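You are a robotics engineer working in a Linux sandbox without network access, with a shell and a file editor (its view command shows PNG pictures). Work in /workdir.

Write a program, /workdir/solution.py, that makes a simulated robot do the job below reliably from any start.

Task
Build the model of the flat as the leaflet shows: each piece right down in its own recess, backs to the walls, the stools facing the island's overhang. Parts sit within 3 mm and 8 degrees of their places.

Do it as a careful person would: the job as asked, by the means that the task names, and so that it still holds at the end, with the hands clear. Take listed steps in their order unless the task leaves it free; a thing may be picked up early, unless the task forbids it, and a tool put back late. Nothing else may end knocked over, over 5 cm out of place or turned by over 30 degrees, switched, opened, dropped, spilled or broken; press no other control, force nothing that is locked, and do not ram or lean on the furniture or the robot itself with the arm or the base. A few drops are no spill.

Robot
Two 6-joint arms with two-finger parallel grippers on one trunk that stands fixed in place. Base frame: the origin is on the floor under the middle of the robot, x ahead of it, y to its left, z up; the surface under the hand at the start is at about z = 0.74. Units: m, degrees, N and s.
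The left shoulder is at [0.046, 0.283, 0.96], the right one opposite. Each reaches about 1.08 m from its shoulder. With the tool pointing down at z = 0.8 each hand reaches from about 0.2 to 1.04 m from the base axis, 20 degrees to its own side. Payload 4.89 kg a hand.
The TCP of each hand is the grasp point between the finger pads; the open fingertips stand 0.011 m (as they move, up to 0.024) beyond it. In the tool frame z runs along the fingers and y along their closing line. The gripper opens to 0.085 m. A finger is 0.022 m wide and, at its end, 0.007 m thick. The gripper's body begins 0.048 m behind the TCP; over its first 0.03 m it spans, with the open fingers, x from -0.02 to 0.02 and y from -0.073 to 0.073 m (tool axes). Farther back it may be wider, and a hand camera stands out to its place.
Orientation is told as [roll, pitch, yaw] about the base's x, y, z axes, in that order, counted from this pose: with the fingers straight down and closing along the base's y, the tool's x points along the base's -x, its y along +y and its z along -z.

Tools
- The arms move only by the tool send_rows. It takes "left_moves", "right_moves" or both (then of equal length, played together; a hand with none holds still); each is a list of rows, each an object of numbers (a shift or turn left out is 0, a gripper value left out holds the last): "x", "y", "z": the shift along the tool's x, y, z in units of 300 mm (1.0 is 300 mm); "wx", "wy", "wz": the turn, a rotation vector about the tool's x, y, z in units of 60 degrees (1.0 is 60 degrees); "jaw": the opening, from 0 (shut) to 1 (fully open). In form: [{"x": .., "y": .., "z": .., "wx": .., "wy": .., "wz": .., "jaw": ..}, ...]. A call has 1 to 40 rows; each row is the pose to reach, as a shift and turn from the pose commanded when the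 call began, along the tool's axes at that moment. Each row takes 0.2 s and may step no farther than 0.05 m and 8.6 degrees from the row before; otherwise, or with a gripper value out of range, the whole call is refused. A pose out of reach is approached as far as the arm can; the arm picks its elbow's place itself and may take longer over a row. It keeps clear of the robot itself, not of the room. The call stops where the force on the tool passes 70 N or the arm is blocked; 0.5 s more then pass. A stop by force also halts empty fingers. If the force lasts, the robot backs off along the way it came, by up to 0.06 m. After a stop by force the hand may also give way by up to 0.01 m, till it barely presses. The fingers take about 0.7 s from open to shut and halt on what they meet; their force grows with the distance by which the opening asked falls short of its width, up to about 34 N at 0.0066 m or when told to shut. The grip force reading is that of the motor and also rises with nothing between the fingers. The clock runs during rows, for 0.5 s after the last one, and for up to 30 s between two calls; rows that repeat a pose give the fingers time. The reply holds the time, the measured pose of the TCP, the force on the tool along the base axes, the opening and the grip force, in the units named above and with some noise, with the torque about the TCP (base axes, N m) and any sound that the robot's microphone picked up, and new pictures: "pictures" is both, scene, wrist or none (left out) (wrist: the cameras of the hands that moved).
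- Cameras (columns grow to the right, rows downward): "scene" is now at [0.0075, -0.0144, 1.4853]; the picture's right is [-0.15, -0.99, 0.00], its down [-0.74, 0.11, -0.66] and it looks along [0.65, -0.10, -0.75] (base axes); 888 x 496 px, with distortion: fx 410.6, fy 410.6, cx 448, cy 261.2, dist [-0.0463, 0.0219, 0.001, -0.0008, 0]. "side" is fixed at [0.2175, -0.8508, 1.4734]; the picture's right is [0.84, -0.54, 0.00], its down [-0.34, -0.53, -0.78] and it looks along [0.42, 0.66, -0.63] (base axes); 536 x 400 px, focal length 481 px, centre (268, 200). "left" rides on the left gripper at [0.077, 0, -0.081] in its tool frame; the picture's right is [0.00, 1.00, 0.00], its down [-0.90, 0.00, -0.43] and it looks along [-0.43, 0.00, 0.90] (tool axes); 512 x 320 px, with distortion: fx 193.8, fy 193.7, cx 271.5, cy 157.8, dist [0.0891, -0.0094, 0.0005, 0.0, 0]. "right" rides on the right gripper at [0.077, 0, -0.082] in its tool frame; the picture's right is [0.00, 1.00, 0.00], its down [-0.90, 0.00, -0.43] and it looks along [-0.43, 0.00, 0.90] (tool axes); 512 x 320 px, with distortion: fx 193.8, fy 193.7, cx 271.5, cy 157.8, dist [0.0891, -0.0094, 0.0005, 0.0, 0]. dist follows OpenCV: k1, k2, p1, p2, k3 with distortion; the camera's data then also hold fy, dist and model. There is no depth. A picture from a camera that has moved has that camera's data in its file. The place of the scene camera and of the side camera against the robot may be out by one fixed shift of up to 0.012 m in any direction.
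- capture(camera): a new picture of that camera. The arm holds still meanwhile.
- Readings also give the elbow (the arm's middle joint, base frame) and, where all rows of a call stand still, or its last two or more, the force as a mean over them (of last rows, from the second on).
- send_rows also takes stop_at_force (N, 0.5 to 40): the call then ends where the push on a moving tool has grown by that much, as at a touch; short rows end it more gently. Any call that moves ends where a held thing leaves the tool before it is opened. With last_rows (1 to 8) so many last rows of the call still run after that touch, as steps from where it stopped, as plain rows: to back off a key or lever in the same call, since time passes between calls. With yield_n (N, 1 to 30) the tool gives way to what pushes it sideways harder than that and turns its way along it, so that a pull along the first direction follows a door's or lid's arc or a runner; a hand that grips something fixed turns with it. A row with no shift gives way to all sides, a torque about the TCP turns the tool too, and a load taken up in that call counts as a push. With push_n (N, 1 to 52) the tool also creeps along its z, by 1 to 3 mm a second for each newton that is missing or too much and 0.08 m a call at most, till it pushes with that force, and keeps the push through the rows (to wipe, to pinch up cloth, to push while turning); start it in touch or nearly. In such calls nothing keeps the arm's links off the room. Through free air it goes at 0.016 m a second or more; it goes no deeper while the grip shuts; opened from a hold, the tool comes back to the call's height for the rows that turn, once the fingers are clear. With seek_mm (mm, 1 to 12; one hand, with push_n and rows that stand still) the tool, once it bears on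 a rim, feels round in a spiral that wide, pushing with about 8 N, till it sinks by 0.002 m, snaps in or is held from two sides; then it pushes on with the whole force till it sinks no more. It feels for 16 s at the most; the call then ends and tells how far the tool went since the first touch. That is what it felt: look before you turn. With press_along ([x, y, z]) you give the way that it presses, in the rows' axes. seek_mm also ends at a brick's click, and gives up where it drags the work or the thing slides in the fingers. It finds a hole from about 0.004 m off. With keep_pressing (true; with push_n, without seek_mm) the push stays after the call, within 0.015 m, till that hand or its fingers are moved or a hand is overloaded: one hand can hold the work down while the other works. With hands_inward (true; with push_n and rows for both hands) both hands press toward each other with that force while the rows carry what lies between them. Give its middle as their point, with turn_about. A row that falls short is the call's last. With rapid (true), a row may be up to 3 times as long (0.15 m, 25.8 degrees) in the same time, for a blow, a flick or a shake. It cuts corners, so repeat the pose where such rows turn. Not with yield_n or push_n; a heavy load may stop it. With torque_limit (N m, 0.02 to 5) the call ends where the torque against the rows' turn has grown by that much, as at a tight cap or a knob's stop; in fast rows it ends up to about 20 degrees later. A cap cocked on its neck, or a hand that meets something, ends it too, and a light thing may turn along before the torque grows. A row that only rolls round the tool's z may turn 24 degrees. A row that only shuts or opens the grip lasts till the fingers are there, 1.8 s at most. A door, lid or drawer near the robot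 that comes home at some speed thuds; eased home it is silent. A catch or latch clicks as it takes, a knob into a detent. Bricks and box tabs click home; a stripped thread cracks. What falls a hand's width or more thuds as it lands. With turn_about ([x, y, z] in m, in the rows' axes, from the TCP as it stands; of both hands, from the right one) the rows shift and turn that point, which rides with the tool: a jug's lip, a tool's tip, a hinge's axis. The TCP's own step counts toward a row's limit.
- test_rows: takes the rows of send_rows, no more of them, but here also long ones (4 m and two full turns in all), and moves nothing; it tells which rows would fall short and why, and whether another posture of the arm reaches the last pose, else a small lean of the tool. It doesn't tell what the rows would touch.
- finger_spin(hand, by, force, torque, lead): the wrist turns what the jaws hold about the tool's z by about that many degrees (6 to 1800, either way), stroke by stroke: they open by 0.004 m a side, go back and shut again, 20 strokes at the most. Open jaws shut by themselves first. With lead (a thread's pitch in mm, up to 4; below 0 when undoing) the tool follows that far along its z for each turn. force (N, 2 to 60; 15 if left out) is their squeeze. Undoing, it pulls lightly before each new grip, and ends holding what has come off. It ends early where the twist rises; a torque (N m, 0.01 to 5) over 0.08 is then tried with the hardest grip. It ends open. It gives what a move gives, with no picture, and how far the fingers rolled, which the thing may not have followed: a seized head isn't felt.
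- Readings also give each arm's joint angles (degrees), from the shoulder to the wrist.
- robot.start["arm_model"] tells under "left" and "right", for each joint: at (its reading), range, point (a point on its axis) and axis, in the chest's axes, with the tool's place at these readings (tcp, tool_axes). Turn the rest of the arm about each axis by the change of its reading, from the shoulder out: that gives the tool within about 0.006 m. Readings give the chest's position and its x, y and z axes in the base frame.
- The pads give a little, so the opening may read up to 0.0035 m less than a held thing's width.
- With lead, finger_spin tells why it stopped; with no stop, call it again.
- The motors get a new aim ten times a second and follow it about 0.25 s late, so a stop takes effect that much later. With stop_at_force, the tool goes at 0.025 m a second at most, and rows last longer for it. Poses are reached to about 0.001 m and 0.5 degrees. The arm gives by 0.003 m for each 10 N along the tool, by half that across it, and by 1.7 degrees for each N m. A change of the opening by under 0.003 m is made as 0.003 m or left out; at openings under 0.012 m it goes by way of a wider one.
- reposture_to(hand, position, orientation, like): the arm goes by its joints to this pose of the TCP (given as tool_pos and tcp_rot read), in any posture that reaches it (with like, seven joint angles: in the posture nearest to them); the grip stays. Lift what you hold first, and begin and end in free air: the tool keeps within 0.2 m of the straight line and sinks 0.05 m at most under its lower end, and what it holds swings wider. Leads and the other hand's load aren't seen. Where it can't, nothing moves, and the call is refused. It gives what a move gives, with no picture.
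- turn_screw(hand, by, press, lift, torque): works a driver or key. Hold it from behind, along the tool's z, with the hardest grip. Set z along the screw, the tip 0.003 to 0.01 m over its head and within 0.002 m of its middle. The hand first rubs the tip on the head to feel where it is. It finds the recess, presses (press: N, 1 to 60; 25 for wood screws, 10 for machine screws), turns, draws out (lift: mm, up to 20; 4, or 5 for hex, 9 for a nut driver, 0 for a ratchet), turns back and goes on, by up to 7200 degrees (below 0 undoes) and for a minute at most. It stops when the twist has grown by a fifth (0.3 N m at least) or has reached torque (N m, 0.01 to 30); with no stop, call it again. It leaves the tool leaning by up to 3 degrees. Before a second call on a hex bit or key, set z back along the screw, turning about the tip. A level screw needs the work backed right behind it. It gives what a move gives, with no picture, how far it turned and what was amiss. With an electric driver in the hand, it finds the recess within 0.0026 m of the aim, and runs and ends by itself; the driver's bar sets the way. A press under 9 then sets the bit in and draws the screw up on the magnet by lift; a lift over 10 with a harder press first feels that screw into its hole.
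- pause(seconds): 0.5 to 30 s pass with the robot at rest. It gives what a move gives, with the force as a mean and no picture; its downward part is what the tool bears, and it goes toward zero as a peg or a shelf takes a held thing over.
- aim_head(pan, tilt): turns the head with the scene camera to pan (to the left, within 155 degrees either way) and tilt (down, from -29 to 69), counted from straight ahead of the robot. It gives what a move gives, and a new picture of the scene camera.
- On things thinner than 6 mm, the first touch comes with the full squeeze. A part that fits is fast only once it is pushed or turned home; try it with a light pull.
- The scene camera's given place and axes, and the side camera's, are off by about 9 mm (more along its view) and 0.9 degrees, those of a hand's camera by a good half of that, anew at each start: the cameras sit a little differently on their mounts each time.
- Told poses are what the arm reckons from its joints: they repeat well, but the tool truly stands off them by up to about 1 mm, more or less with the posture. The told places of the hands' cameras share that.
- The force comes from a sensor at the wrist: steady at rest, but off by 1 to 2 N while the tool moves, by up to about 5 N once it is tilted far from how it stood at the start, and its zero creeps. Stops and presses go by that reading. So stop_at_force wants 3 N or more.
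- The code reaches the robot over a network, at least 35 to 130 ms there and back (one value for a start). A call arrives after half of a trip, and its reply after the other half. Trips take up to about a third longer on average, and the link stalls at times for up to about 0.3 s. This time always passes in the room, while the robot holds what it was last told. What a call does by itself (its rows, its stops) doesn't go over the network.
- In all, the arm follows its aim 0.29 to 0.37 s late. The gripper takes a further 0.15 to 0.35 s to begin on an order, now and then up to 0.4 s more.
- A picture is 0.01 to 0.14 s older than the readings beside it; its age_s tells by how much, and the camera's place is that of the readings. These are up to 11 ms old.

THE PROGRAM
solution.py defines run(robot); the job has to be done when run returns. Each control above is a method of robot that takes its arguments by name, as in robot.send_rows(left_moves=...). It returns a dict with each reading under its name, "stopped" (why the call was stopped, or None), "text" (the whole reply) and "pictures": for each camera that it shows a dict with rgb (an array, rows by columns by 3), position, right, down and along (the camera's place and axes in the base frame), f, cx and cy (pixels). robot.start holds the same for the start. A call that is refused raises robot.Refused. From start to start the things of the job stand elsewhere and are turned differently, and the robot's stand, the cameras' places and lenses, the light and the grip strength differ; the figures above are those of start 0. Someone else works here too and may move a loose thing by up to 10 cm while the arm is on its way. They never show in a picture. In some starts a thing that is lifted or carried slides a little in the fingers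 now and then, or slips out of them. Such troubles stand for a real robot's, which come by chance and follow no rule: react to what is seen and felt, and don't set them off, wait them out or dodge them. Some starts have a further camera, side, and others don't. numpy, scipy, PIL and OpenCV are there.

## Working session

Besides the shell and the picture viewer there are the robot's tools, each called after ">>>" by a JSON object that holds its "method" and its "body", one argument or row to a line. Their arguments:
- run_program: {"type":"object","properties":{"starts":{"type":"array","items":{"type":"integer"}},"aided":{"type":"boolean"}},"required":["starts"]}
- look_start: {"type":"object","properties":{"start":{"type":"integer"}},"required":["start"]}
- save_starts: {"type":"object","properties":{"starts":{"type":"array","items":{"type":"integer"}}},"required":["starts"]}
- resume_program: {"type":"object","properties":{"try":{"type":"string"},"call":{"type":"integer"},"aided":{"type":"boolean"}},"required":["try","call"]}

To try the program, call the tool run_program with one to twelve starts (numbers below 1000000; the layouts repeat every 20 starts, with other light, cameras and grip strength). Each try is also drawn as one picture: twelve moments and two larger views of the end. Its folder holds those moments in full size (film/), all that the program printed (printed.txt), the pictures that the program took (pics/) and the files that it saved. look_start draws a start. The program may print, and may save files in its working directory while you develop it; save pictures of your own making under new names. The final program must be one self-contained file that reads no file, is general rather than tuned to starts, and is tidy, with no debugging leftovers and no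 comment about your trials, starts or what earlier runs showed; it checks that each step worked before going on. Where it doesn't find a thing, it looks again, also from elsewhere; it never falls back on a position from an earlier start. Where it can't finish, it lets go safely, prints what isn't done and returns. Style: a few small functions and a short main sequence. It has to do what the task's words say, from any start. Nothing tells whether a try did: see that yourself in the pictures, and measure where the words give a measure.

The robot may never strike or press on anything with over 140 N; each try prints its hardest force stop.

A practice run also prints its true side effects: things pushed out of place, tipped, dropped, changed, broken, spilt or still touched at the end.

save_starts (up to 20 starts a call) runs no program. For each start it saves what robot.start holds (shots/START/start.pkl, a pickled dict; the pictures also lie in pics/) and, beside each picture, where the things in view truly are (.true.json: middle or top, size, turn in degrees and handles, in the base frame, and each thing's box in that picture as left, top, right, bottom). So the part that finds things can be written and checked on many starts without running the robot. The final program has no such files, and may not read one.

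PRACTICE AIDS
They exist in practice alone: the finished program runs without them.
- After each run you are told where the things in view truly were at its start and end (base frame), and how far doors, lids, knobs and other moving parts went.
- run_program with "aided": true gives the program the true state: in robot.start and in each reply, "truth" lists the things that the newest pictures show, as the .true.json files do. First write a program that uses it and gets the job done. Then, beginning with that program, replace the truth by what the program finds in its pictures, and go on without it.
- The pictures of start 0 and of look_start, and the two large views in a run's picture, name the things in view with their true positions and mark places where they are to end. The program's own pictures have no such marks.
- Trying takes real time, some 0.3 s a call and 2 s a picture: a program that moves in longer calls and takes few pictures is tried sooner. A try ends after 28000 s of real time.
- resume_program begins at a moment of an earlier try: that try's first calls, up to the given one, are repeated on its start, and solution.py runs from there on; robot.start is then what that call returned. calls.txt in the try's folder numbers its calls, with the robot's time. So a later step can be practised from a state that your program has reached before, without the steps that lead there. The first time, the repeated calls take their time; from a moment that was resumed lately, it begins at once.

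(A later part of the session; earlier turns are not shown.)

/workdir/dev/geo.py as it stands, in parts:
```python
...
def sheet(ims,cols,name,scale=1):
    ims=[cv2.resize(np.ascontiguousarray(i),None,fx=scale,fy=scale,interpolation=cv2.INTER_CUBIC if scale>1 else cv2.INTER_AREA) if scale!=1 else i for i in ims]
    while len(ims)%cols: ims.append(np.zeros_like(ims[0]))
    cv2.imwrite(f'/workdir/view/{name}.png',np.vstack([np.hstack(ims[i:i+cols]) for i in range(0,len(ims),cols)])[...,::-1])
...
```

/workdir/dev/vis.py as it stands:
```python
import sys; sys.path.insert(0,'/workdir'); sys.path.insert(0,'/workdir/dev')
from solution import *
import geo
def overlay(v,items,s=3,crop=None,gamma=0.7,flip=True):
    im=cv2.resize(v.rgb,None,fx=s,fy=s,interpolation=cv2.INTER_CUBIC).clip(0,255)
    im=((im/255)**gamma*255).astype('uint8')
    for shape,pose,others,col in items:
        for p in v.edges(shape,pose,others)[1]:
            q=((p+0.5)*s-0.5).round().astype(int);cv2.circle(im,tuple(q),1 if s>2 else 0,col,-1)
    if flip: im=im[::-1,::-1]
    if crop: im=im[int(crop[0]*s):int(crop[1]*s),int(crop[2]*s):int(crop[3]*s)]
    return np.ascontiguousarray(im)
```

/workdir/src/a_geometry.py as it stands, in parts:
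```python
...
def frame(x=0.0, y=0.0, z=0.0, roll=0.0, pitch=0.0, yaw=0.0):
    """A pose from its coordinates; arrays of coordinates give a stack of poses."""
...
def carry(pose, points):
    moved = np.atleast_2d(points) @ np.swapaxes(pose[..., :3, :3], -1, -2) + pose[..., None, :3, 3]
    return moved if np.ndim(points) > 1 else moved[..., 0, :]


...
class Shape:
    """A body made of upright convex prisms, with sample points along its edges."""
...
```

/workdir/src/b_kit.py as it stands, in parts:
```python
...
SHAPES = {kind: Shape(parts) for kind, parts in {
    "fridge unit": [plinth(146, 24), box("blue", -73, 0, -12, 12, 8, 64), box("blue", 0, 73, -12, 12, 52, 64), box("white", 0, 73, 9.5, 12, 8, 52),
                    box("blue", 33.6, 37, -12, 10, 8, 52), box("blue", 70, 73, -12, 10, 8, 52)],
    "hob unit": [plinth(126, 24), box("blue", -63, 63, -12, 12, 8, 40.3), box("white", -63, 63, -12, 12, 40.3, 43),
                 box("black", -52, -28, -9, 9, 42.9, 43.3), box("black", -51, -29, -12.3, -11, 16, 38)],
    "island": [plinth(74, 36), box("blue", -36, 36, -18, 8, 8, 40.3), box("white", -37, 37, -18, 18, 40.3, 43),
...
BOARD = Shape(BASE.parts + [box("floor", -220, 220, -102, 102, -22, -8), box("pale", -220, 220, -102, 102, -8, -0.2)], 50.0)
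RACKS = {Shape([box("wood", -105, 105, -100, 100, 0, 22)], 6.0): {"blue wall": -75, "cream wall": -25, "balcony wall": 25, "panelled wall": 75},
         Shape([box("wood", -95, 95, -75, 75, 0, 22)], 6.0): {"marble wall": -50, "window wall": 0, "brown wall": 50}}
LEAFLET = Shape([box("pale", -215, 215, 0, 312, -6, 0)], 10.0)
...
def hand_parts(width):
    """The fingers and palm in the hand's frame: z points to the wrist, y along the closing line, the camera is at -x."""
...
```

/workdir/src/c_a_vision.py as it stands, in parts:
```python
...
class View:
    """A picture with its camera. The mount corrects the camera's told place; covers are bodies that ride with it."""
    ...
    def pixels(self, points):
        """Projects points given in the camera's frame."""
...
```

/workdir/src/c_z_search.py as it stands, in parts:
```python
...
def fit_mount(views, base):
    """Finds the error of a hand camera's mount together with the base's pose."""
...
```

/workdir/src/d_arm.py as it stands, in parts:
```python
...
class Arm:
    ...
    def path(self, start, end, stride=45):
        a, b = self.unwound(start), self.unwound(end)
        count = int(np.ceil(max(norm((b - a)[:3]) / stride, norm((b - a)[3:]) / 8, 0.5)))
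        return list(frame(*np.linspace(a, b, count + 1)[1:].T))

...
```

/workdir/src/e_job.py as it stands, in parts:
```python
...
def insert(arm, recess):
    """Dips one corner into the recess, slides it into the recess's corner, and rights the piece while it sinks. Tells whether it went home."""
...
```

View /workdir/runs/015_start4/film.png

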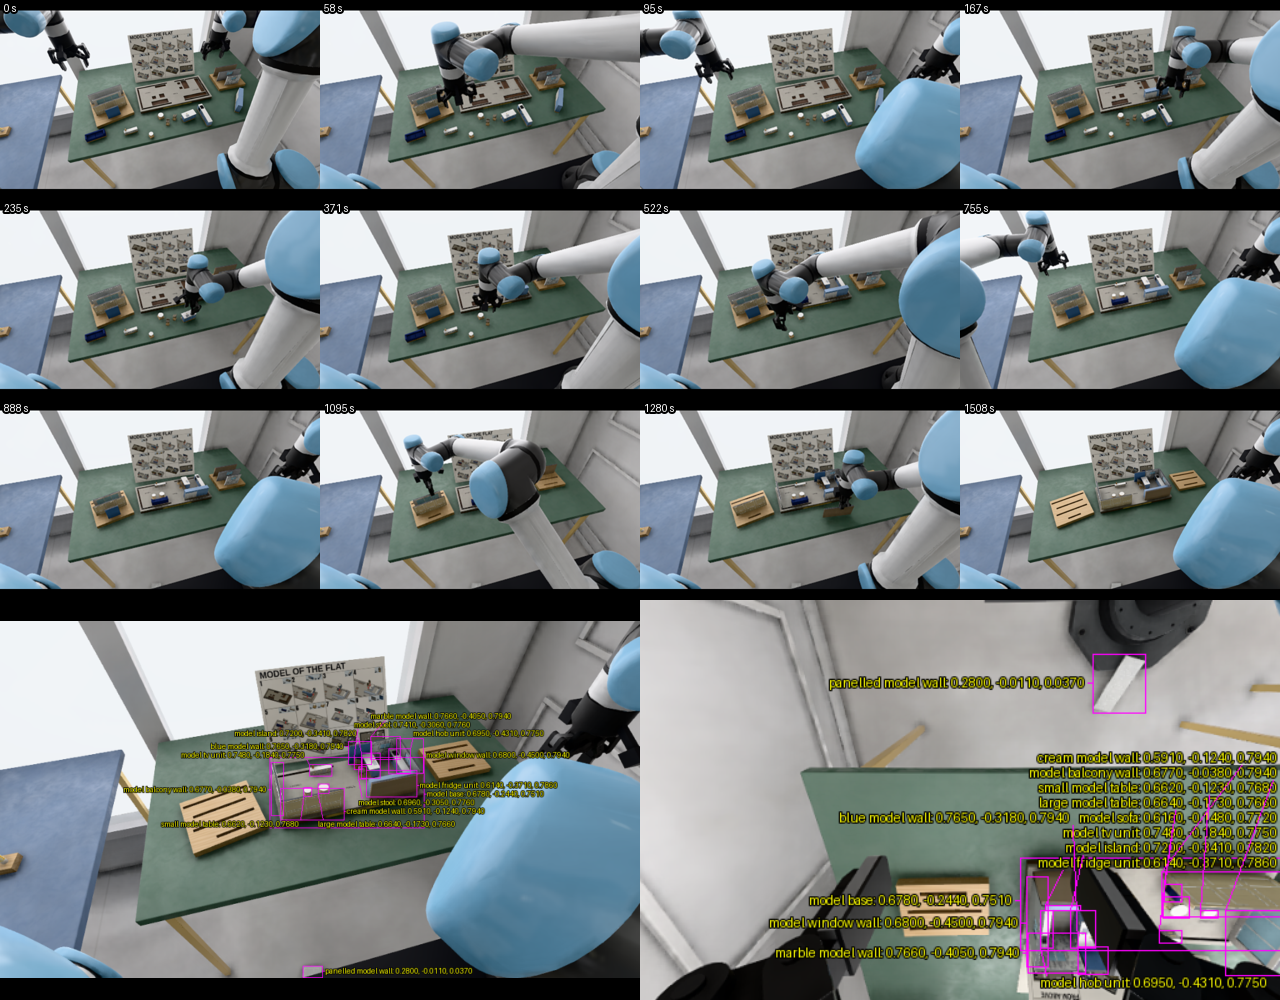

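```bash
cd /workdir; dev/nt 015_start1 0 560 | grep -E "locate|truth|seat|TROUBLE|touch|down|jam|mount| grip " | cut -c1-120 | paste -sd' ' | sed 's/ p[0-9]* [0-9.]* \(truth\|seat\|touch\|down\|jam\)/ | \1/g; s/ \(p[0-9]* \)/\n\1/g'; dev/nt 015_start1 560 1000 | grep -v " base \| stop "
```

```text
p4  25.6 mount left [ 0.2 -2. 2. -0.1 -0.3 -0.1] [ 680.2 -102.4 762.8 -0. -0. -90.6] 0.99
p8  45.9 mount right [ 8.1 -0.3 2.5 -0.1 0.5 -0.3] [ 681.3 -103.3 762. -0. -0. -90.7] 0.98
p25  114.0 locate fridge unit [ 607.2 -550.8 740.1 -0. -0. -40. ] m0.92 a0.80 g0.91
p25  114.0 truth [ 1.2 -0.8 0.1] yaw 0 tilt 0 0
p25  114.0 seat [450.6 78. 13.9]
p25  114.0 grip fridge unit right [ 0. 0. -64.4 0. 0. 0. ] 38.0
p29  139.5 touch -2.8
p29  145.0 down -7.6
p31  157.0 locate fridge unit [ 614.1 -228.9 754.1 0. -0. 89.1] m0.93 a0.85 g0.88
p31  157.0 truth [1.1 0.1 0.1] yaw 0 tilt 0 0
p31  157.0 seat [0.6 0.9 0.1]
p33  165.4 locate hob unit [ 584.5 -419.4 740. -0. 0. 162.9] m0.84 a0.83 g0.80
p33  165.4 truth [ 1.6 -0.2 0.7] yaw 0 tilt 0 0
p33  165.4 seat [113.4 148.6 14. ]
p33  165.4 grip hob unit right [ -0. -0. -44.4 0. 0. -180. ] 38.0
p37  191.1 touch -2.7
p37  196.6 down -7.9
p39  206.2 locate hob unit [ 692.9 -291. 754. 0. 0. 179.4] m0.87 a0.99 g0.62
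p39  206.2 truth [0.9 0.2 0.7] yaw 0 tilt 0 0
p39  206.2 seat [0.7 0.4 0.1]
p41  213.5 locate island [ 456.8 -199. 740. -0. 0. -82.7] m0.93 a0.93 g0.89
p41  213.5 truth [ 1.8 -0. 0.5] yaw 0 tilt 0 0
p41  213.5 seat [313.5 52.6 14. ]
p41  213.5 grip island right [ 0. 0. -43.3 0. 0. 0. ] 50.0
p45  239.4 touch -4.0
p45  244.9 down -8.0
p47  254.3 locate island [ 720.2 -201.6 754. 0. -0. -0.8] m0.91 a0.96 g0.73
p47  254.3 truth [1.2 0.4 0.5] yaw 0 tilt 0 0
p47  254.3 seat [0.7 0.6 0. ]
p49  262.9 locate stool [ 443.7 -101.6 740. -0. 0. 54.4] m0.88 a0.77 g0.87
p49  262.9 truth [1.7 0.4 0. ] yaw 0 tilt 0 0
p49  262.9 seat [310.9 72.2 14. ]
p49  262.9 grip stool right [ -0. 0. -44.6 0. 0. 90. ] 32.0
p53  286.6 touch -2.3
p53  292.2 down -8.2
p55  302.3 locate stool [ 742.5 -167. 754. -0. 0. -2.7] m0.94 a0.79 g0.45
p55  302.3 truth [1.5 0. 0. ] yaw -3 tilt 0 0
p55  302.3 seat [0.3 0.7 0. ]
p57  310.2 locate stool [430.9 77.3 740. -0. 0. 159.5] m0.87 a0.69 g0.84
p57  310.2 truth [ 1.9 0.3 -0. ] yaw 0 tilt 0 0
p57  310.2 seat [291.5 259.9 14. ]
p57  310.2 grip stool right [ -0. 0. -44.6 0. 0. 90. ] 32.0
p61  335.2 touch -2.1
p61  340.7 down -8.0
p63  350.7 locate stool [ 698.2 -166.2 754. 0. 0. -4.4] m0.94 a0.78 g0.44
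p63  350.7 truth [ 2.2 -0.2 0. ] yaw -3 tilt 0 0
p63  350.7 seat [0.9 0.9 0. ]
p65  358.8 locate sofa [483.2 37.4 740. -0. 0. -91.7] m0.85 a0.79 g0.85
p65  358.8 truth [0.3 0.4 0. ] yaw 0 tilt 0 0
p65  358.8 seat [140.7 170.8 14. ]
p65  358.8 grip sofa right [ -0. -0. -35.7 0. 0. -180. ] 46.0
p69  383.4 touch -3.7
p69  388.8 down -8.2
p71  399.1 locate sofa [620.6 -5.8 754. -0. -0. 89.2] m0.92 a0.71 g0.88
p71  399.1 truth [1.6 0.2 0. ] yaw 0 tilt 0 0
p71  399.1 seat [0.6 0.1 0. ]
p73  412.4 locate tv unit [516.2 348.4 740. -0. 0. 140.7] m0.92 a0.82 g0.86
p73  412.4 truth [ 1.2 -0.6 0.5] yaw 1 tilt 0 0
p73  412.4 seat [452.4 281.7 14. ]
p73  412.4 grip tv unit left [ -0. -0. -36.7 0. 0. -180. ] 30.0
p77  446.5 touch -2.1
p77  452.2 down -8.4
p79  462.0 locate tv unit [751.5 -44.2 754. -0. 0. -90.7] m0.93 a0.87 g0.76
p79  462.0 truth [0.5 0.8 0.5] yaw 0 tilt 0 0
p79  462.0 seat [1.3 0.6 0. ]
p81  469.1 locate small table [ 523.5 -125.4 740. -0. -0. -0.7] m0.89 a0.82 g0.88
p81  469.1 truth [-0.5 0.6 0.5] yaw -3 tilt 0 0
p81  469.1 seat [147.5 140.2 14. ]
p81  469.1 grip small table left [ 0. 0. -37.5 0. 0. 0. ] 36.0
p85  492.4 touch -2.9
p85  497.8 down -7.8
p87  507.2 locate small table [666.3 20.1 754.9 0.1 -0.5 -88.6] m0.93 a0.94 g0.76
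p87  507.2 truth [0.3 1.2 1.4] yaw 2 tilt 1 0
p87  507.2 seat [0.5 0.8 0.9]
p89  514.5 locate large table [827.5 221.7 740. 0. 0. 106.9] m0.87 a0.88 g0.83
p89  514.5 truth [-0.5 0.7 0.5] yaw -89 tilt 0 0
p89  514.5 seat [258.8 162.5 14.1]
p89  514.5 grip large table left [ 0. 0. -35.9 0. 0. 0. ] 44.0
p93  539.4 touch -3.6
p93  544.8 down -7.7
p95  553.9 locate large table [667.5 -30. 754. 0. -0. -91.3] m0.97 a0.97 g0.88
p95  553.9 truth [-0.5 1. 0.5] yaw 180 tilt 0 0
p95  553.9 seat [0.4 0.8 0.1]
p97  561.5 locate panelled wall [740. 255.8 752. 0. -0. -89.8] m0.85 a0.95 g0.71
p97  561.5 truth [-0. 0.8 0. ] yaw 0 tilt 0 0
p97  561.5 seat [247.5 32.2 2.1]
p97  561.5 grip panelled wall left [ 51. 0. -84.7 0. 0. 0. ] 22.0
p98  568.6 track [ 0.2 0.2 0. 0.1 -0. -0.1] m0.92 a0.96
p98  573.4 shut 8.0
p99  573.4 gripped [ 51.4 0.2 -84.9 0. 0. 0.1] [0.9 0.2 0. ] 1.66
p100  581.4 held [ 0.1 0. -0.5 0. 0.5 -0. ] 1.88
p101  584.9 held [ 0.1 0. -0.5 -0. 0.5 0. ] 1.92
p101  588.8 touch -2.5
p101  594.3 down -9.0
p102  597.6 held [ 0.1 0. -0.5 -0. 0.4 0. ] 1.78
p103  601.1 held [ 0.1 0. -0.5 -0. 0.5 0. ] 1.86
p103  604.9 touch -2.3
p103  610.5 down -9.0
p103  612.0 TROUBLE panelled wall: it does not go into its recess
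p103  625.7 set down [463.5 28.7 739.9 0.1 -0.2 -94.7]
p105  638.4 locate panelled wall [463.2 29.6 740. 0. -0. -94.6] m0.94 a0.88 g0.86
p105  638.4 truth [0.2 0.6 0.1] yaw 0 tilt 0 0
p105  638.4 seat [ 19.6 310.9 14.1]
p105  638.4 grip panelled wall left [ 51. 0. -84.7 0. 0. 0. ] 22.0
p106  643.7 track [-0.1 0.3 0. 0. 0. -0. ] m0.94 a0.98
p106  648.4 shut 8.0
p107  648.4 gripped [ 51. 0.2 -84.7 0.1 0. 0. ] [0.1 0.2 0. ] 1.56
p108  657.8 held [0. 0. 0. 0. 0.1 0.1] 1.73
p109  661.2 held [ 0. 0. 0.5 -0. 0.1 0.1] 1.71
p109  664.9 touch -1.4
p109  670.5 down -8.0
p111  681.2 locate panelled wall [767.6 7.3 754. -0. -0. -90.4] m0.96 a0.70 g0.37
p111  681.2 truth [-0.4 0.3 0.1] yaw 1 tilt 0 0
p111  681.2 seat [0.2 0.9 0.1]
p113  700.0 locate marble wall [ 758.8 -470.4 752. -0. 0. -83.1] m0.80 a0.65 g0.56
p113  700.0 truth [ 0.8 -0.4 0.1] yaw 0 tilt 0 0
p113  700.0 seat [206. 9.3 2.1]
p113  700.0 grip marble wall right [ -0. -0. -84.7 0. 0. -180. ] 22.0
p114  705.7 track [-0.3 -0.6 -0. 0.2 0. -0. ] m0.87 a0.84
p114  710.4 shut 8.0
p115  710.4 gripped [ -0.6 0.2 -84.8 0. -0. 179.8] [-0.1 0.2 0. ] 1.34
p116  720.6 held [ 0. -0.1 -0.2 -0.1 0.1 0.1] 1.3
p117  724.1 held [ 0. -0.1 -0.2 -0. 0.1 0.2] 1.29
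p117  727.8 touch -1.6
p117  733.4 down -7.8
p119  744.8 locate marble wall [ 766.6 -268.5 754. -0. -0. -90.9] m0.83 a0.67 g0.48
p119  744.8 truth [ 2.6 -1.5 0.1] yaw -180 tilt 0 0
p119  744.8 seat [1.8 2. 0.1]
p121  759.0 locate blue wall [590.6 254.9 752. -0. 0. 90.8] m0.63 a0.80 g0.59
p121  759.0 truth [ 0.6 -0.1 0.1] yaw -179 tilt 0 0
p121  759.0 seat [432.4 182.2 2.1]
p121  759.0 grip blue wall right [ -0. -0. -84.7 0. 0. -180. ] 22.0
p122  766.1 track [-0.2 0.5 -0. -0. -0. -0.9] m0.63 a0.87
p122  771.3 shut 8.0
p123  771.3 gripped [ 0.4 0.2 -85.5 -0.1 -0. -180. ] [0.1 0.2 0. ] 0.79
p124  784.6 held [-0. 0.1 -6.5 0. 0. -0. ] 0.8
p125  789.4 held [ -2.4 0.2 1.3 -0.2 -11.4 0.2] 0.3
p125  790.9 touch 15.2
p126  794.6 held [-0.3 0.1 -6. -0.2 -1.4 -0.1] 0.78
p127  799.7 held [-1.9 -0.1 -0.4 -0. -9.2 -0.1] 0.3
p127  801.4 touch 10.7
p127  802.8 TROUBLE blue wall: it does not go into its recess
p129  830.0 locate blue wall [ 464.3 -248. 745.4 -0.4 -1.1 -68.6] m0.64 a0.87 g0.59
p129  830.0 truth [ 1.2 -0.2 5.4] yaw 0 tilt 1 0
p129  830.0 seat [ 76.5 314.4 9.5]
p129  830.0 grip blue wall right [ -0. -0. -84.7 0. 0. -180. ] 22.0
p130  836.6 track [-0.1 -0.1 0. -0.3 0. -0.2] m0.57 a0.75
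p130  842.1 shut 8.0
p131  842.1 gripped [ -1.3 -0.1 -85.1 0.1 -0. -180. ] [-1.3 -0.1 -0. ] 0.86
p132  855.4 held [ 0.1 -0.1 0.3 0.1 0.2 -0.2] 0.75
p133  860.4 held [ 1. 0.1 -3.5 -0.1 4.6 -0.1] 0.12
p133  860.4 TROUBLE blue wall: it has shifted too far in the fingers
p133  873.5 set down [ 474.4 -118.6 746. -0. 0.1 -76.1]
p135  884.1 locate blue wall [ 473.7 -117.1 740. 0. -0. -75.8] m0.70 a0.81 g0.68
p135  884.1 truth [ 0.7 -0.1 0.1] yaw -180 tilt 0 0
p135  884.1 seat [ 60.8 302.6 14.1]
p135  884.1 grip blue wall right [ -0. -0. -84.7 0. 0. -180. ] 22.0
p136  889.6 track [-0.3 -0.1 0. -0.1 -0. -0.2] m0.70 a0.89
p136  894.4 shut 8.0
p137  894.4 gripped [ 0.1 0. -85. -0. -0. -179.9] [-0.4 0. 0. ] 0.84
p138  904.6 held [ 0. 0.1 -0. -0.1 0.1 -0.1] 0.74
p139  909.7 held [ 0.5 -0.1 -2. -0. 2.5 -0.2] 0.02
p139  909.7 TROUBLE blue wall: it has shifted too far in the fingers
p139  924.9 set down [ 481.4 -104.1 740. -0.2 -0.2 -95.1]
p141  937.4 locate blue wall [ 481.3 -104.7 740. 0. 0. -95.3] m0.70 a0.86 g0.68
p141  937.4 truth [ 1.3 -0.7 0.1] yaw 180 tilt 0 0
p141  937.4 seat [ 72. 288.8 14.1]
p141  937.4 grip blue wall right [ -0. -0. -84.7 0. 0. -180. ] 22.0
p142  941.9 track [-0.8 0. 0. -0.1 -0. 0. ] m0.70 a0.87
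p142  947.2 shut 8.0
p143  947.2 gripped [ -0.9 0.4 -84.9 -0.2 -0. 180. ] [0.1 0.4 0. ] 0.8
p144  957.2 held [ 0.1 -0.1 -0.3 -0.1 0.4 -0. ] 0.83
p145  962.3 held [ 0.9 -0.5 -4. -0. 4.3 -0.2] -0.03
p145  962.3 TROUBLE blue wall: it has shifted too far in the fingers
p145  977.9 set down [ 454. -269.2 739.7 -0.4 -0.2 -86.1]
p147  990.3 locate blue wall [ 454.2 -269.5 740. -0. 0. 94.3] m0.78 a0.86 g0.76
p147  990.3 truth [ 1.2 -0.5 0. ] yaw 0 tilt 0 0
p147  990.3 seat [ 94.4 314.1 14.1]
p147  990.3 grip blue wall right [ -0. -0. -84.7 0. 0. -180. ] 22.0
p148  997.4 track [-0.6 -0.1 0. -0. 0. -0.9] m0.60 a0.79
```

```bash
cd /workdir; dev/nt 015_start1 1300 2400 | grep -v " base \|unmoved" | cut -c1-140
```

```text
p183 1311.8 stop stopped in row 10 (right hand): force [0.9, 0.7, -0.2]
p183 1311.8 set down [ 451.2 -206.3 740. -0.2 0. -85.3]
p185 1324.2 locate blue wall [ 451.2 -207.1 740. 0. -0. -85.1] m0.79 a0.86 g0.77
p185 1324.2 truth [ 1.2 -0.1 0. ] yaw 0 tilt 0 0
p185 1324.2 seat [ 31.5 318.2 14.1]
p185 1324.2 grip blue wall right [ -0. -0. -84.7 0. 0. -180. ] 22.0
p186 1329.5 track [-0.6 -0.3 -0. -0.2 -0. -0.3] m0.69 a0.92
p186 1335.0 shut 8.0
p187 1335.0 gripped [ -0.1 -0. -84.6 0.1 -0. 180. ] [ 0. -0. 0.] 0.85
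p187 1339.6 stop stopped in row 13 (right hand): the held thing left the tool; the commanded pose is now the measured one [1.1, 1.0, -1.2]
p187 1339.6 TROUBLE blue wall: it slipped out of the fingers
p189 1349.3 locate blue wall [ 580. -226. 769.6 -108.6 1.9 92.7] m0.90 a0.96 g0.90
p189 1349.3 truth [ 1.1 -0.2 0.8] yaw 180 tilt 109 73
p189 1349.3 seat [119.3 190.1 20.5]
p191 1356.7 locate blue wall [ 580. -226.1 770.7 -110.5 2.1 92.7] m0.91 a0.96 g0.91
p191 1356.7 truth [ 1.5 -0.3 0.7] yaw 180 tilt 110 73
p191 1356.7 seat [119.2 190.1 21.6]
p191 1356.7 turn blue wall right 1.35 hand [ 545.2 -227.5 776.3 -2.9 -43.7 4.7] to [ 497.7 -386.8 770.7 0. 66.7 83.6] 70.0
p191 1369.1 shut 69.9
p191 1380.8 stop stopped in row 10 (right hand): force [1.9, 2.5, 3.3]
p191 1380.8 set down [ 496.5 -403.8 739.9 -0. -0.1 173.5]
p193 1395.4 locate blue wall [ 496.7 -406.7 820.1 -180. -0. 173.2] m0.69 a0.93 g0.69
p193 1395.4 truth [1.7 0.3 0.1] yaw -180 tilt 180 180
p193 1395.4 seat [273.6 304.6 66. ]
p193 1395.4 turn blue wall right 3.87 hand [ 500.8 -407.2 777.7 -0. 46.1 -6.8] to [ 496.2 -405.4 779.2 0. -43.9 -43.9] 8.0
p193 1411.0 stop stopped in row 9 (right hand): force [0.9, 2.4, 2.4]
p193 1411.0 TROUBLE blue wall: the right arm was stopped: stopped in row 9 (right hand): force 
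p195 1424.8 locate blue wall [ 496.3 -406.6 820.1 -180. 0. 173.2] m0.74 a0.92 g0.74
p195 1424.8 truth [1.3 0.4 0. ] yaw -180 tilt 180 180
p195 1424.8 seat [273.5 304.9 66. ]
p195 1424.8 turn blue wall right 3.88 hand [ 497.8 -406.8 781.4 -0. -42. -6.8] to [ 488.1 -418.3 773.5 0. 48. -2.5] 8.0
p195 1438.9 stop stopped in row 8 (right hand): force [-0.6, 3.1, 1.9]
p195 1438.9 TROUBLE blue wall: the right arm was stopped: stopped in row 8 (right hand): force 
p197 1449.7 locate window wall [ 809.3 -464.8 752. -0. 0. -82.8] m0.73 a0.75 g0.44
p197 1449.7 seat [205.3 235.5 2.1]
p197 1449.7 grip window wall right [ 31. -0. -84.7 0. 0. -180. ] 22.0
p198 1455.5 track [-0.6 0.4 0. 0.1 -0. -0.3] m0.89 a0.95
p198 1460.8 shut 8.0
p199 1460.8 gripped [ 29.9 0.1 -84.7 0.2 -0. -179.8] [-0.5 0.1 0. ] 1.21
p200 1469.7 held [ 0.1 -0.1 -0.3 0.1 0.2 -0.1] 0.96
p201 1474.6 held [ 0.1 -0.1 -0.3 0.1 0.2 -0.1] 1.08
p201 1478.1 stop stopped in row 12 (right hand): force [0.9, 1.2, -0.4]
p201 1478.1 touch -1.0
p201 1483.5 stop stopped in row 7 (right hand): force [4.3, 1.7, 0.7]
p201 1483.5 down -7.8
p203 1494.4 locate window wall [ 678.3 -309.4 754. 0. 0. -0.3] m0.93 a0.88 g0.48
p203 1494.4 seat [0.2 0.8 0.1]
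p205 1506.3 locate balcony wall [690. 255.8 752. 0. -0. -89.8] m0.64 a0.96 g0.45
p205 1506.3 seat [ 86. 236.5 2.2]
p205 1506.3 grip balcony wall left [ 31. 0. -84.7 0. 0. 0. ] 22.0
p206 1513.5 track [ 0.2 -0.1 0. 0.1 -0. -0.1] m0.93 a0.93
p206 1518.8 shut 7.6
p207 1518.8 gripped [ 31.6 0. -85.4 -0.1 -0. 0.2] [0.5 0. 0. ] 1.64
p207 1521.9 stop stopped in row 5 (left hand): the held thing left the tool; the commanded pose is now the measured one [0.1, 0.9, 0.1]
p207 1521.9 TROUBLE balcony wall: it slipped out of the fingers
p209 1531.9 locate balcony wall [690.7 258.4 758.6 0.6 2.2 -90.2] m0.70 a0.90 g0.54
p209 1531.9 seat [ 87.3 239.1 7.5]
p211 1541.1 locate balcony wall [690.9 257.4 757.8 0.4 1.8 -90.4] m0.69 a0.89 g0.52
p211 1541.1 seat [ 87.8 238.1 6.1]
p211 1541.1 grip balcony wall left [ 31. 0. -84.7 0. 0. 0. ] 22.0
p212 1551.1 track [ 0.7 -0.5 0. -0.5 0. 0.2] m0.92 a0.91
p212 1555.9 shut 7.6
p213 1555.9 gripped [ 31.3 0.1 -84.7 -0. -0. 0.1] [0.4 0.1 0. ] 1.55
p214 1564.5 held [ 0.3 -0.1 -2. -0. 1.5 0.1] 1.63
p215 1569.4 held [ 0.3 -0.1 -2. -0. 1.5 0.1] 1.59
p215 1573.4 stop stopped in row 13 (left hand): force [0.4, -0.1, 0.9]
p215 1573.4 touch -2.4
p215 1579.1 stop stopped in row 7 (left hand): force [2.6, 0.2, 1.1]
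p215 1579.1 down -8.6
p217 1589.2 locate balcony wall [683.4 102.8 754. -0. -0. -1.2] m0.91 a0.87 g0.58
p217 1589.2 seat [1. 2. 0.1]
p219 1607.2 locate brown wall [ 858.5 -458.6 752. 0. -0. -83. ] m0.70 a0.85 g0.15
p219 1607.2 seat [226. 278.6 2.1]
p219 1607.2 grip brown wall right [ 32. 0. -90.2 0. 0. 0. ] 22.0
p220 1612.9 track [ 0.2 0.9 0. 0.3 -0. -0.2] m0.70 a0.93
p220 1618.1 shut 8.0
p221 1618.1 gripped [ 32.4 -0.3 -89.5 -0.2 0. 0.1] [ 0. -0.3 -0. ] 1.12
p222 1633.2 held [ 0.1 0.2 -0. -0.1 0.3 0.1] 0.98
p223 1638.3 held [ 0.1 0.2 -0. 0. 0.2 -0. ] 0.98
p223 1641.7 stop stopped in row 13 (right hand): force [0.9, 1.3, -0.3]
p223 1641.7 touch -0.9
p223 1647.1 stop stopped in row 7 (right hand): force [1.1, 4.0, -0.2]
p223 1647.1 down -7.6
p225 1659.3 locate brown wall [ 579.5 -233.4 757.9 -9.5 0.2 -90.6] m0.79 a0.80 g0.34
p225 1659.3 seat [ 1.5 13.9 4.7]
p225 1659.3 turn brown wall right 5.13 hand [ 594.5 -243.6 847.3 9.6 2.9 89.9] to [ 474.5 -197. 830.7 -0. 3.2 94.3] 8.0
p225 1669.3 shut 9.7
p225 1677.8 stop stopped in row 7 (right hand): force [1.5, 1.3, -0.9]
p225 1677.8 set down [ 474. -186.6 743.4 0. 0.2 -85.7]
p227 1687.3 locate brown wall [ 474.3 -184.6 740. 0. -0. -85.9] m0.77 a0.77 g0.72
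p227 1687.3 seat [ 46.6 126.3 14.2]
p227 1687.3 grip brown wall right [ 32. 0. -90.2 0. 0. 0. ] 22.0
p228 1692.8 track [-0. 0.1 0. 0.1 -0. 0.2] m0.75 a0.89
p228 1697.8 shut 8.0
p229 1697.8 gripped [ 31.8 -0.2 -90.5 -0.3 0. 0.1] [-0. -0.2 -0. ] 0.97
p230 1703.8 held [ 0.1 -0. -0.2 -0.2 0.2 0.1] 0.99
p231 1708.8 held [ 0.1 -0. -0.3 0. 0.2 -0. ] 0.99
p231 1712.6 stop stopped in row 13 (right hand): force [0.6, 2.2, -0.6]
p231 1712.6 touch -1.2
p231 1718.0 stop stopped in row 7 (right hand): force [1.6, 2.4, -0.6]
p231 1718.0 down -7.8
p233 1730.0 locate brown wall [ 581.2 -232.1 756.9 8.1 -1. 89.1] m0.80 a0.82 g0.35
p233 1730.0 seat [ 0. 12.5 4.8]
p233 1730.0 turn brown wall right 5.13 hand [ 593.8 -244.3 846.8 8.1 3.7 89.8] to [ 451.7 -121. 831. 0. 4.8 93.3] 8.0
p233 1740.4 shut 9.2
p233 1750.2 stop stopped in row 8 (right hand): force [1.1, 1.8, -1.3]
p233 1750.2 set down [ 451.9 -109.9 742.5 -0.4 -0.5 93.2]
p235 1761.9 locate brown wall [ 452.7 -108.7 740. -0. 0. 93.2] m0.75 a0.79 g0.70
p235 1761.9 seat [122.2 147.9 14.2]
p235 1761.9 grip brown wall right [ 32. 0. -90.2 0. 0. 0. ] 22.0
p236 1768.4 track [ 0.3 0. 0. 0. -0. 0.1] m0.75 a0.94
p236 1773.5 shut 8.0
p237 1773.5 gripped [ 32.1 0.5 -89.6 0.3 0. -0.1] [-0.7 0.5 0. ] 0.93
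p238 1780.7 held [ 0. 0. 0. 0. -0. 0.2] 0.97
p239 1785.8 held [ 0. -0. -0. 0. -0. 0.1] 0.95
p239 1789.3 stop stopped in row 13 (right hand): force [0.4, 2.2, -0.9]
p239 1789.3 touch -0.8
p239 1794.6 stop stopped in row 7 (right hand): force [1.6, 2.4, -0.3]
p239 1794.6 down -7.6
p241 1806.6 locate brown wall [ 581.6 -231.8 757.7 7.9 -0.9 89.4] m0.80 a0.78 g0.34
p241 1806.6 seat [ 0. 12. 5.4]
p241 1806.6 grip brown wall right [ 32. 0. -90.2 0. 0. 0. ] 22.0
p242 1817.3 track [-1.3 1.5 -0. 0.4 -0. 0.2] m0.71 a0.74
p242 1821.8 shut 9.2
p243 1821.8 gripped [ 31.3 -0.2 -90.5 0.1 0. -0.1] [-0.1 -0.2 0. ] 1.05
p244 1832.4 held [-0.2 0.2 1. -0. -1.1 -0.3] 0.96
p245 1837.5 held [-0.2 0.2 1. -0. -1.1 -0.2] 1.06
p245 1840.0 stop stopped in row 8 (right hand): force [0.8, 2.4, -1.0]
p245 1840.0 touch 3.3
p245 1845.4 stop stopped in row 7 (right hand): force [1.3, 1.9, -1.2]
p245 1845.4 down -6.8
p247 1857.3 locate brown wall [ 581.1 -232.3 757.5 8.2 -0.2 89.3] m0.80 a0.77 g0.35
p247 1857.3 seat [ 0.2 12.4 4.2]
p247 1857.3 turn brown wall right 5.13 hand [ 594. -246.7 848.5 8.2 2.3 89.7] to [ 456.3 -211.5 832. 0. 2.5 88.7] 8.0
p247 1867.2 shut 9.2
p247 1876.0 stop stopped in row 7 (right hand): force [1.0, 1.9, -1.2]
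p247 1876.0 set down [ 456.6 -197.2 743.4 0.1 -0.1 88.8]
p249 1886.8 locate brown wall [ 457.7 -196.3 740. -0. 0. 88.8] m0.75 a0.73 g0.71
p249 1886.8 seat [ 34.3 136.9 14.1]
p249 1886.8 grip brown wall right [ 32. 0. -90.2 0. 0. 0. ] 22.0
p250 1892.8 track [-0.1 0.2 -0. 0.2 -0. 0.1] m0.74 a0.94
p250 1897.9 shut 8.0
p251 1897.9 gripped [ 32.6 -0. -90. -0.1 -0. -0. ] [ 0.1 -0. -0. ] 0.91
p252 1904.1 held [ 0.1 0. -0.3 -0.1 0.4 0.1] 0.96
p253 1909.0 held [ 0.1 -0.1 -0.5 0. 0.4 0.1] 0.96
p253 1912.6 stop stopped in row 13 (right hand): force [0.5, 2.6, -1.5]
p253 1912.6 touch -1.7
p253 1918.0 stop stopped in row 7 (right hand): force [1.5, 3.4, -1.1]
p253 1918.0 down -8.0
p255 1929.8 locate brown wall [ 583.4 -233.9 757.5 6.8 0.5 89.4] m0.80 a0.79 g0.35
p255 1929.8 seat [ 1.6 10.1 4.6]
p255 1929.8 grip brown wall right [ 32. 0. -90.2 0. 0. 0. ] 22.0
p256 1935.0 track [ 0.2 2.1 0. 2. -0. 0.5] m0.71 a0.56
p256 1939.5 shut 9.2
p257 1939.5 gripped [ 32.2 0.2 -90.3 -0.2 -0. 0.2] [-1.2 0.2 -0. ] 0.72
p257 1942.4 stop stopped in row 4 (right hand): the held thing left the tool; the commanded pose is now the measured one [1.0, 1.5, -1.6]
p257 1942.4 TROUBLE brown wall: it slipped out of the fingers
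p259 1949.1 locate brown wall [ 587.7 -243.8 762. -0. -0. -86.1] m0.74 a0.88 g0.29
p259 1949.1 seat [12.2 11. 7.9]
p261 1955.8 locate brown wall [ 587.5 -244.5 762. -0. 0. -86. ] m0.80 a0.87 g0.36
p261 1955.8 seat [13.4 11.4 7.9]
p261 1955.8 grip brown wall right [ 32. 0. -90.2 0. 0. 0. ] 22.0
p262 1960.5 track [ 0.4 1. 0. 0. -0. 0.5] m0.75 a0.66
p262 1965.6 shut 8.0
p263 1965.6 gripped [ 31.8 -0.1 -90.8 -0.1 0. -0.1] [ 0.4 -0.1 -0. ] 0.91
p264 1969.2 held [ 0.1 -0. -0.3 -0.1 0.4 0.1] 1.01
p265 1974.3 held [ 0.1 0. -0.3 0. 0.4 0.1] 1.02
p265 1977.7 stop stopped in row 13 (right hand): force [0.4, 2.0, -1.1]
p265 1977.7 touch -1.5
p265 1983.2 stop stopped in row 7 (right hand): force [1.2, 3.5, -1.1]
p265 1983.2 down -8.1
p267 1995.1 locate brown wall [ 585.5 -232.1 756.8 -5.3 0.8 -91. ] m0.80 a0.80 g0.32
p267 1995.1 seat [0.1 7.9 4.2]
p267 1995.1 grip brown wall right [ 32. 0. -90.2 0. 0. 0. ] 22.0
p268 2005.8 track [-1.4 -0.9 -0. -1.2 0. 0.2] m0.75 a0.68
p268 2011.1 shut 8.8
p269 2011.1 gripped [ 31.6 -0.2 -90.1 0. -0. -0.1] [-0.4 -0.2 -0. ] 1.03
p270 2021.8 held [-0.2 -0. 1. 0. -1. -0.3] 0.95
p271 2026.8 held [-0.2 0.2 1. 0.1 -1. -0.3] 0.98
p271 2029.7 stop stopped in row 9 (right hand): force [0.6, 2.0, -1.6]
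p271 2029.7 touch 2.4
p271 2035.0 stop stopped in row 7 (right hand): force [1.6, 1.9, -1.2]
p271 2035.0 down -7.0
p273 2047.0 locate brown wall [ 581.3 -233.5 757.7 8.2 0.6 89.5] m0.80 a0.81 g0.35
p273 2047.0 seat [ 1.6 12.6 4.9]
p273 2047.0 turn brown wall right 5.12 hand [ 594.8 -218.1 849.8 8.2 1.7 89.7] to [ 462.4 -181.5 833.3 0. 1.1 -80. ] 8.0
p273 2057.0 shut 8.8
p273 2071.2 stop stopped in row 6 (right hand): force [1.3, 1.9, -1.7]
p273 2071.2 set down [ 459.4 -167. 744.2 -0.4 0. -80. ]
p275 2080.8 locate brown wall [ 456.7 -169.6 740. 0. -0. -79.3] m0.82 a0.78 g0.77
p275 2080.8 seat [ 63.2 153.5 14.1]
p275 2080.8 grip brown wall right [ 32. 0. -90.2 0. 0. 0. ] 22.0
p276 2085.7 track [ 0.6 0.3 0. 0.1 -0. -0.5] m0.75 a0.92
p276 2090.2 shut 8.0
p277 2090.2 gripped [ 32.6 -0.1 -89.8 -0.3 0. 0.2] [ 0.4 -0.1 -0. ] 0.86
p278 2096.8 held [-0. 0. 0.2 -0. -0.1 0. ] 0.94
p279 2101.9 held [-0. 0. 0.2 0. -0.1 -0.1] 0.96
p279 2105.5 stop stopped in row 13 (right hand): force [0.5, 2.1, -0.6]
p279 2105.5 touch -1.1
p279 2110.9 stop stopped in row 7 (right hand): force [1.2, 2.9, -0.8]
p279 2110.9 down -7.4
p281 2122.8 locate brown wall [ 581. -232.9 757.3 8.4 -0.5 89.2] m0.80 a0.82 g0.34
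p281 2122.8 seat [ 1. 12.3 4.4]
p281 2122.8 turn brown wall right 5.14 hand [ 594.5 -218.5 846.9 8.4 -2.8 88.8] to [ 608.9 -493.1 830.4 0. -2.3 69.5] 8.0
p281 2133.1 shut 9.2
p281 2145.0 stop stopped in row 6 (right hand): force [0.1, 1.3, -1.3]
p281 2145.0 set down [ 604.1 -507.2 743.8 -0.2 -0.2 69.4]
p283 2158.7 locate cream wall [640.1 255.9 752. 0. -0. -89.7] m0.86 a0.94 g0.33
p283 2158.7 seat [237.6 41.8 2.2]
p283 2158.7 grip cream wall left [ 41. -0. -84.7 0. 0. -180. ] 22.0
p284 2165.7 track [-0.1 0.2 0. -0.2 -0. -0.1] m0.73 a0.98
p284 2170.4 shut 8.0
p285 2170.4 gripped [ 41.3 0.1 -84.3 0.1 -0. -179.8] [0.3 0.1 0. ] 1.46
p286 2179.4 held [-0. 0. 0. 0. -0. -0.] 1.65
p287 2184.5 held [ 0. -0. -0.2 0. 0.1 -0. ] 1.7
p287 2188.2 stop stopped in row 13 (left hand): force [-1.4, -0.8, 0.1]
p287 2188.2 touch -1.8
p287 2193.9 stop stopped in row 7 (left hand): force [-0.4, -3.4, 0.3]
p287 2193.9 down -8.0
p289 2206.1 locate cream wall [595.1 20.5 757.3 -0. -0.5 89.2] m0.83 a0.80 g0.41
p289 2206.1 seat [1. 0.6 3.9]
p289 2206.1 grip cream wall left [ 41. -0. -84.7 0. 0. -180. ] 22.0
p290 2216.7 track [ 1. -0.3 -0. -0. 0. 0. ] m0.80 a0.96
p290 2222.0 shut 8.0
p291 2222.0 gripped [ 40.7 0.1 -84.2 0. -0. -179.9] [-0.7 0.1 0. ] 1.72
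p292 2225.6 held [-0.2 -0. 1. -0. -0.9 0. ] 1.75
p293 2230.7 held [-0.2 -0. 1.2 -0. -1. 0.1] 1.77
p293 2233.4 stop stopped in row 9 (left hand): force [-1.1, -0.5, 0.3]
p293 2233.4 touch 3.2
p293 2238.6 stop stopped in row 6 (left hand): force [-0.2, -0.6, 1.2]
p293 2238.6 down -7.0
p295 2250.5 locate cream wall [596.2 20.5 758.4 -0.5 -0.2 89.3] m0.82 a0.83 g0.40
p295 2250.5 seat [1. 0.7 4.6]
p295 2250.5 grip cream wall left [ 41. -0. -84.7 0. 0. -180. ] 22.0
p296 2261.4 track [-0.1 0.7 -0. 0.5 0. -0. ] m0.79 a0.95
p296 2266.3 shut 8.0
p297 2266.3 gripped [ 39.8 0.1 -85.1 -0.1 -0. -179.9] [-1.1 0.1 0. ] 1.42
p298 2269.9 held [-0.1 0. 1. 0.1 -0.2 0.1] 1.72
p299 2275.0 held [-0.1 0. 1. 0. -0.3 0.1] 1.76
p299 2277.4 stop stopped in row 7 (left hand): force [-0.5, -0.9, 0.0]
p299 2277.4 touch 3.6
p299 2282.8 stop stopped in row 7 (left hand): force [0.5, -0.8, 0.2]
p299 2282.8 down -7.1
p301 2294.8 locate cream wall [595.7 20.4 758.4 -0.4 -0.3 89.4] m0.80 a0.81 g0.38
p301 2294.8 seat [0.7 0.5 4.8]
p301 2294.8 grip cream wall left [ 41. -0. -84.7 0. 0. -180. ] 22.0
p302 2305.7 track [ 0. 0.2 -0. 0.3 0. -0. ] m0.78 a0.96
p302 2310.4 shut 8.0
p303 2310.4 gripped [ 38.9 0.1 -84.9 -0. -0. -179.9] [-1.6 0.1 -0. ] 1.44
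p304 2314.0 held [-0.2 0. 1.2 0.1 -0.9 0. ] 1.84
p305 2319.2 held [-0.2 0. 1.2 0. -0.9 0.1] 1.84
p305 2321.9 stop stopped in row 9 (left hand): force [-0.4, -0.3, 0.3]
p305 2321.9 touch 3.9
p305 2327.2 stop stopped in row 6 (left hand): force [0.0, -0.1, -0.3]
p305 2327.2 down -7.0
p307 2339.2 locate cream wall [595.4 19.6 758.6 -0.3 -0.3 89.3] m0.79 a0.82 g0.37
p307 2339.2 seat [0.2 0.2 5. ]
p307 2339.2 grip cream wall left [ 41. -0. -84.7 0. 0. -180. ] 22.0
p308 2349.9 track [ 0.1 0. -0. 0.4 0. -0. ] m0.79 a0.95
p308 2354.8 shut 8.0
p309 2354.8 gripped [ 39.2 0. -85.4 0. -0. -180. ] [-1. 0. 0.] 1.74
p310 2358.5 held [-0.1 0. 0.7 -0. -0.6 0.1] 1.83
p311 2363.6 held [-0.1 -0. 0.7 -0. -0.6 0.1] 1.82
p311 2366.3 stop stopped in row 8 (left hand): force [-1.0, -0.6, 0.0]
p311 2366.3 touch 3.6
p311 2371.5 stop stopped in row 6 (left hand): force [-0.5, 0.1, 0.8]
p311 2371.5 down -6.6
p313 2383.5 locate cream wall [595.2 19.9 754. -0. 0. 89.3] m0.82 a0.63 g0.40
p313 2383.5 seat [0.5 0.3 0.1]
```

```bash
cd /workdir; cat > dev/ld.py <<'E'
import sys; sys.path.insert(0,'/workdir/dev')
from vis import *
import pickle,re,time,os,solution
NAMED={**SHAPES,'board':BOARD,'leaflet':LEAFLET,**dict(zip(('rack0','rack1'),RACKS))}
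def load(run):
    d=f'/workdir/runs/{run}/'
    L=pickle.load(open(d+'log.pkl','rb')); E=pickle.load(open(d+'events.pkl','rb'))
    if os.path.exists(d+'mounts.pkl'): M,B,C=pickle.load(open(d+'mounts.pkl','rb'))
    else:
        M={};C={};B={};pic=0
        for l in open(d+'notes.txt'):
            w=l.split()
            if w[0]=='pic': pic=int(w[1])
            a=[np.array(x.split(),float) for x in re.findall(r'\[(.*?)\]',l)] if w[1] in('mount','align') else None
            if w[1]=='mount': M[w[2]],B[w[2]],_=fit_mount([View(L[i]['pic']) for i in range(pic-3,pic+1)],frame(*a[1]))
            if w[1]=='align': C[w[2]]=frame(*a[0])
        pickle.dump((M,B,C),open(d+'mounts.pkl','wb'))
    def view(i):
        e=L[i]; sd=e['cam']; v=View(e['pic'],M.get(sd,np.eye(4)))
        if sd in C:
            v.hand=v.told@inv(C[sd]); v.covers=[(Shape(hand_parts(e['state'][sd+'_gripper_width']*1000),50),v.hand)]
        return v
    for e in E: e['others']=[(NAMED[n],p) for n,p in e['others']]
    return L,view,E,B
def crop(v,point,items,half=(45,70),s=4,gamma=0.7):
    im=overlay(v,items,s,None,gamma,flip=False); u,w=v.pixels(carry(inv(v.pose),np.array(point,float)))
    im=np.pad(im,((half[0]*s*4,)*2,(half[1]*s*4,)*2,(0,0))); u=int(np.clip(u,0,511)*s)+half[1]*s*4; w=int(np.clip(w,0,319)*s)+half[0]*s*4
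    return np.ascontiguousarray(im[w-half[0]*s:w+half[0]*s,u-half[1]*s:u+half[1]*s][::-1,::-1])
solution.note=lambda *a:None
E
dev/go <<'E'
ims=[]
for run,pic in(('015_start1',225),('015_start1',295)):
    L,view,E,B=load(run); e=[e for e in E if e['pics'][1]==pic][0]; sh=SHAPES[e['kind']]
    for i in e['pics']:
        v=view(i); c=carry(e['expected'],sh.middle)
        ims+=[crop(v,c,[],(50,75),3),crop(v,c,[(sh,e['expected'],e['others'],(0,255,0))],(50,75),3),crop(v,c,[(sh,e['pose'],e['others'],(255,0,0))],(50,75),3)]
geo.sheet(ims,3,'a')
E
```

```text
(no output)
```

View /workdir/view/a.png

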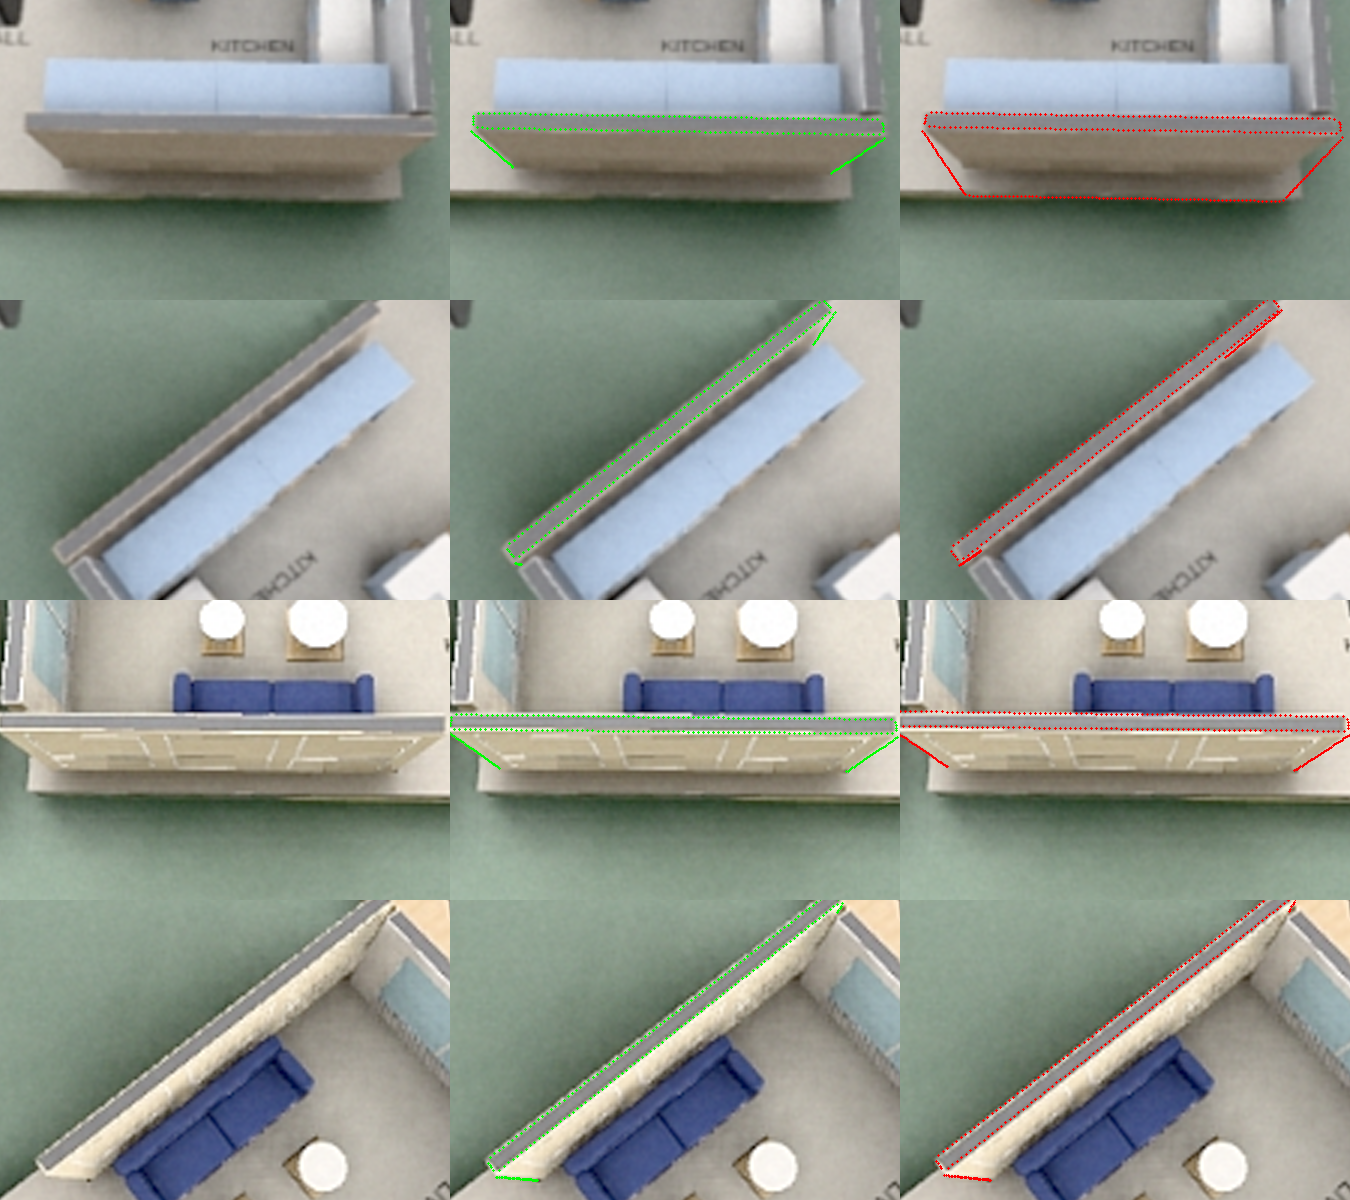

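```bash
cd /workdir; grep -n "aimed_at" src_v14/*.py | cut -c1-200; dev/go <<'E'
L,view,E,B=load('015_start1')
ims=[]
for i in (123,124,125,137,138,139,188,189,193):
    v=view(i); im=overlay(v,[],3,None,0.7)
    ims.append(im[100*3:260*3,165*3:315*3] if i<180 else im[80*3:240*3,165*3:315*3])
geo.sheet(ims,3,'a')
E
```

```text
src_v14/d_arm.py:90:def aimed_at(point, yaw, pitch, distance):
src_v14/e_job.py:40:            self.travel(arm, aimed_at(point, yaw, pitch, distance), 85)
```

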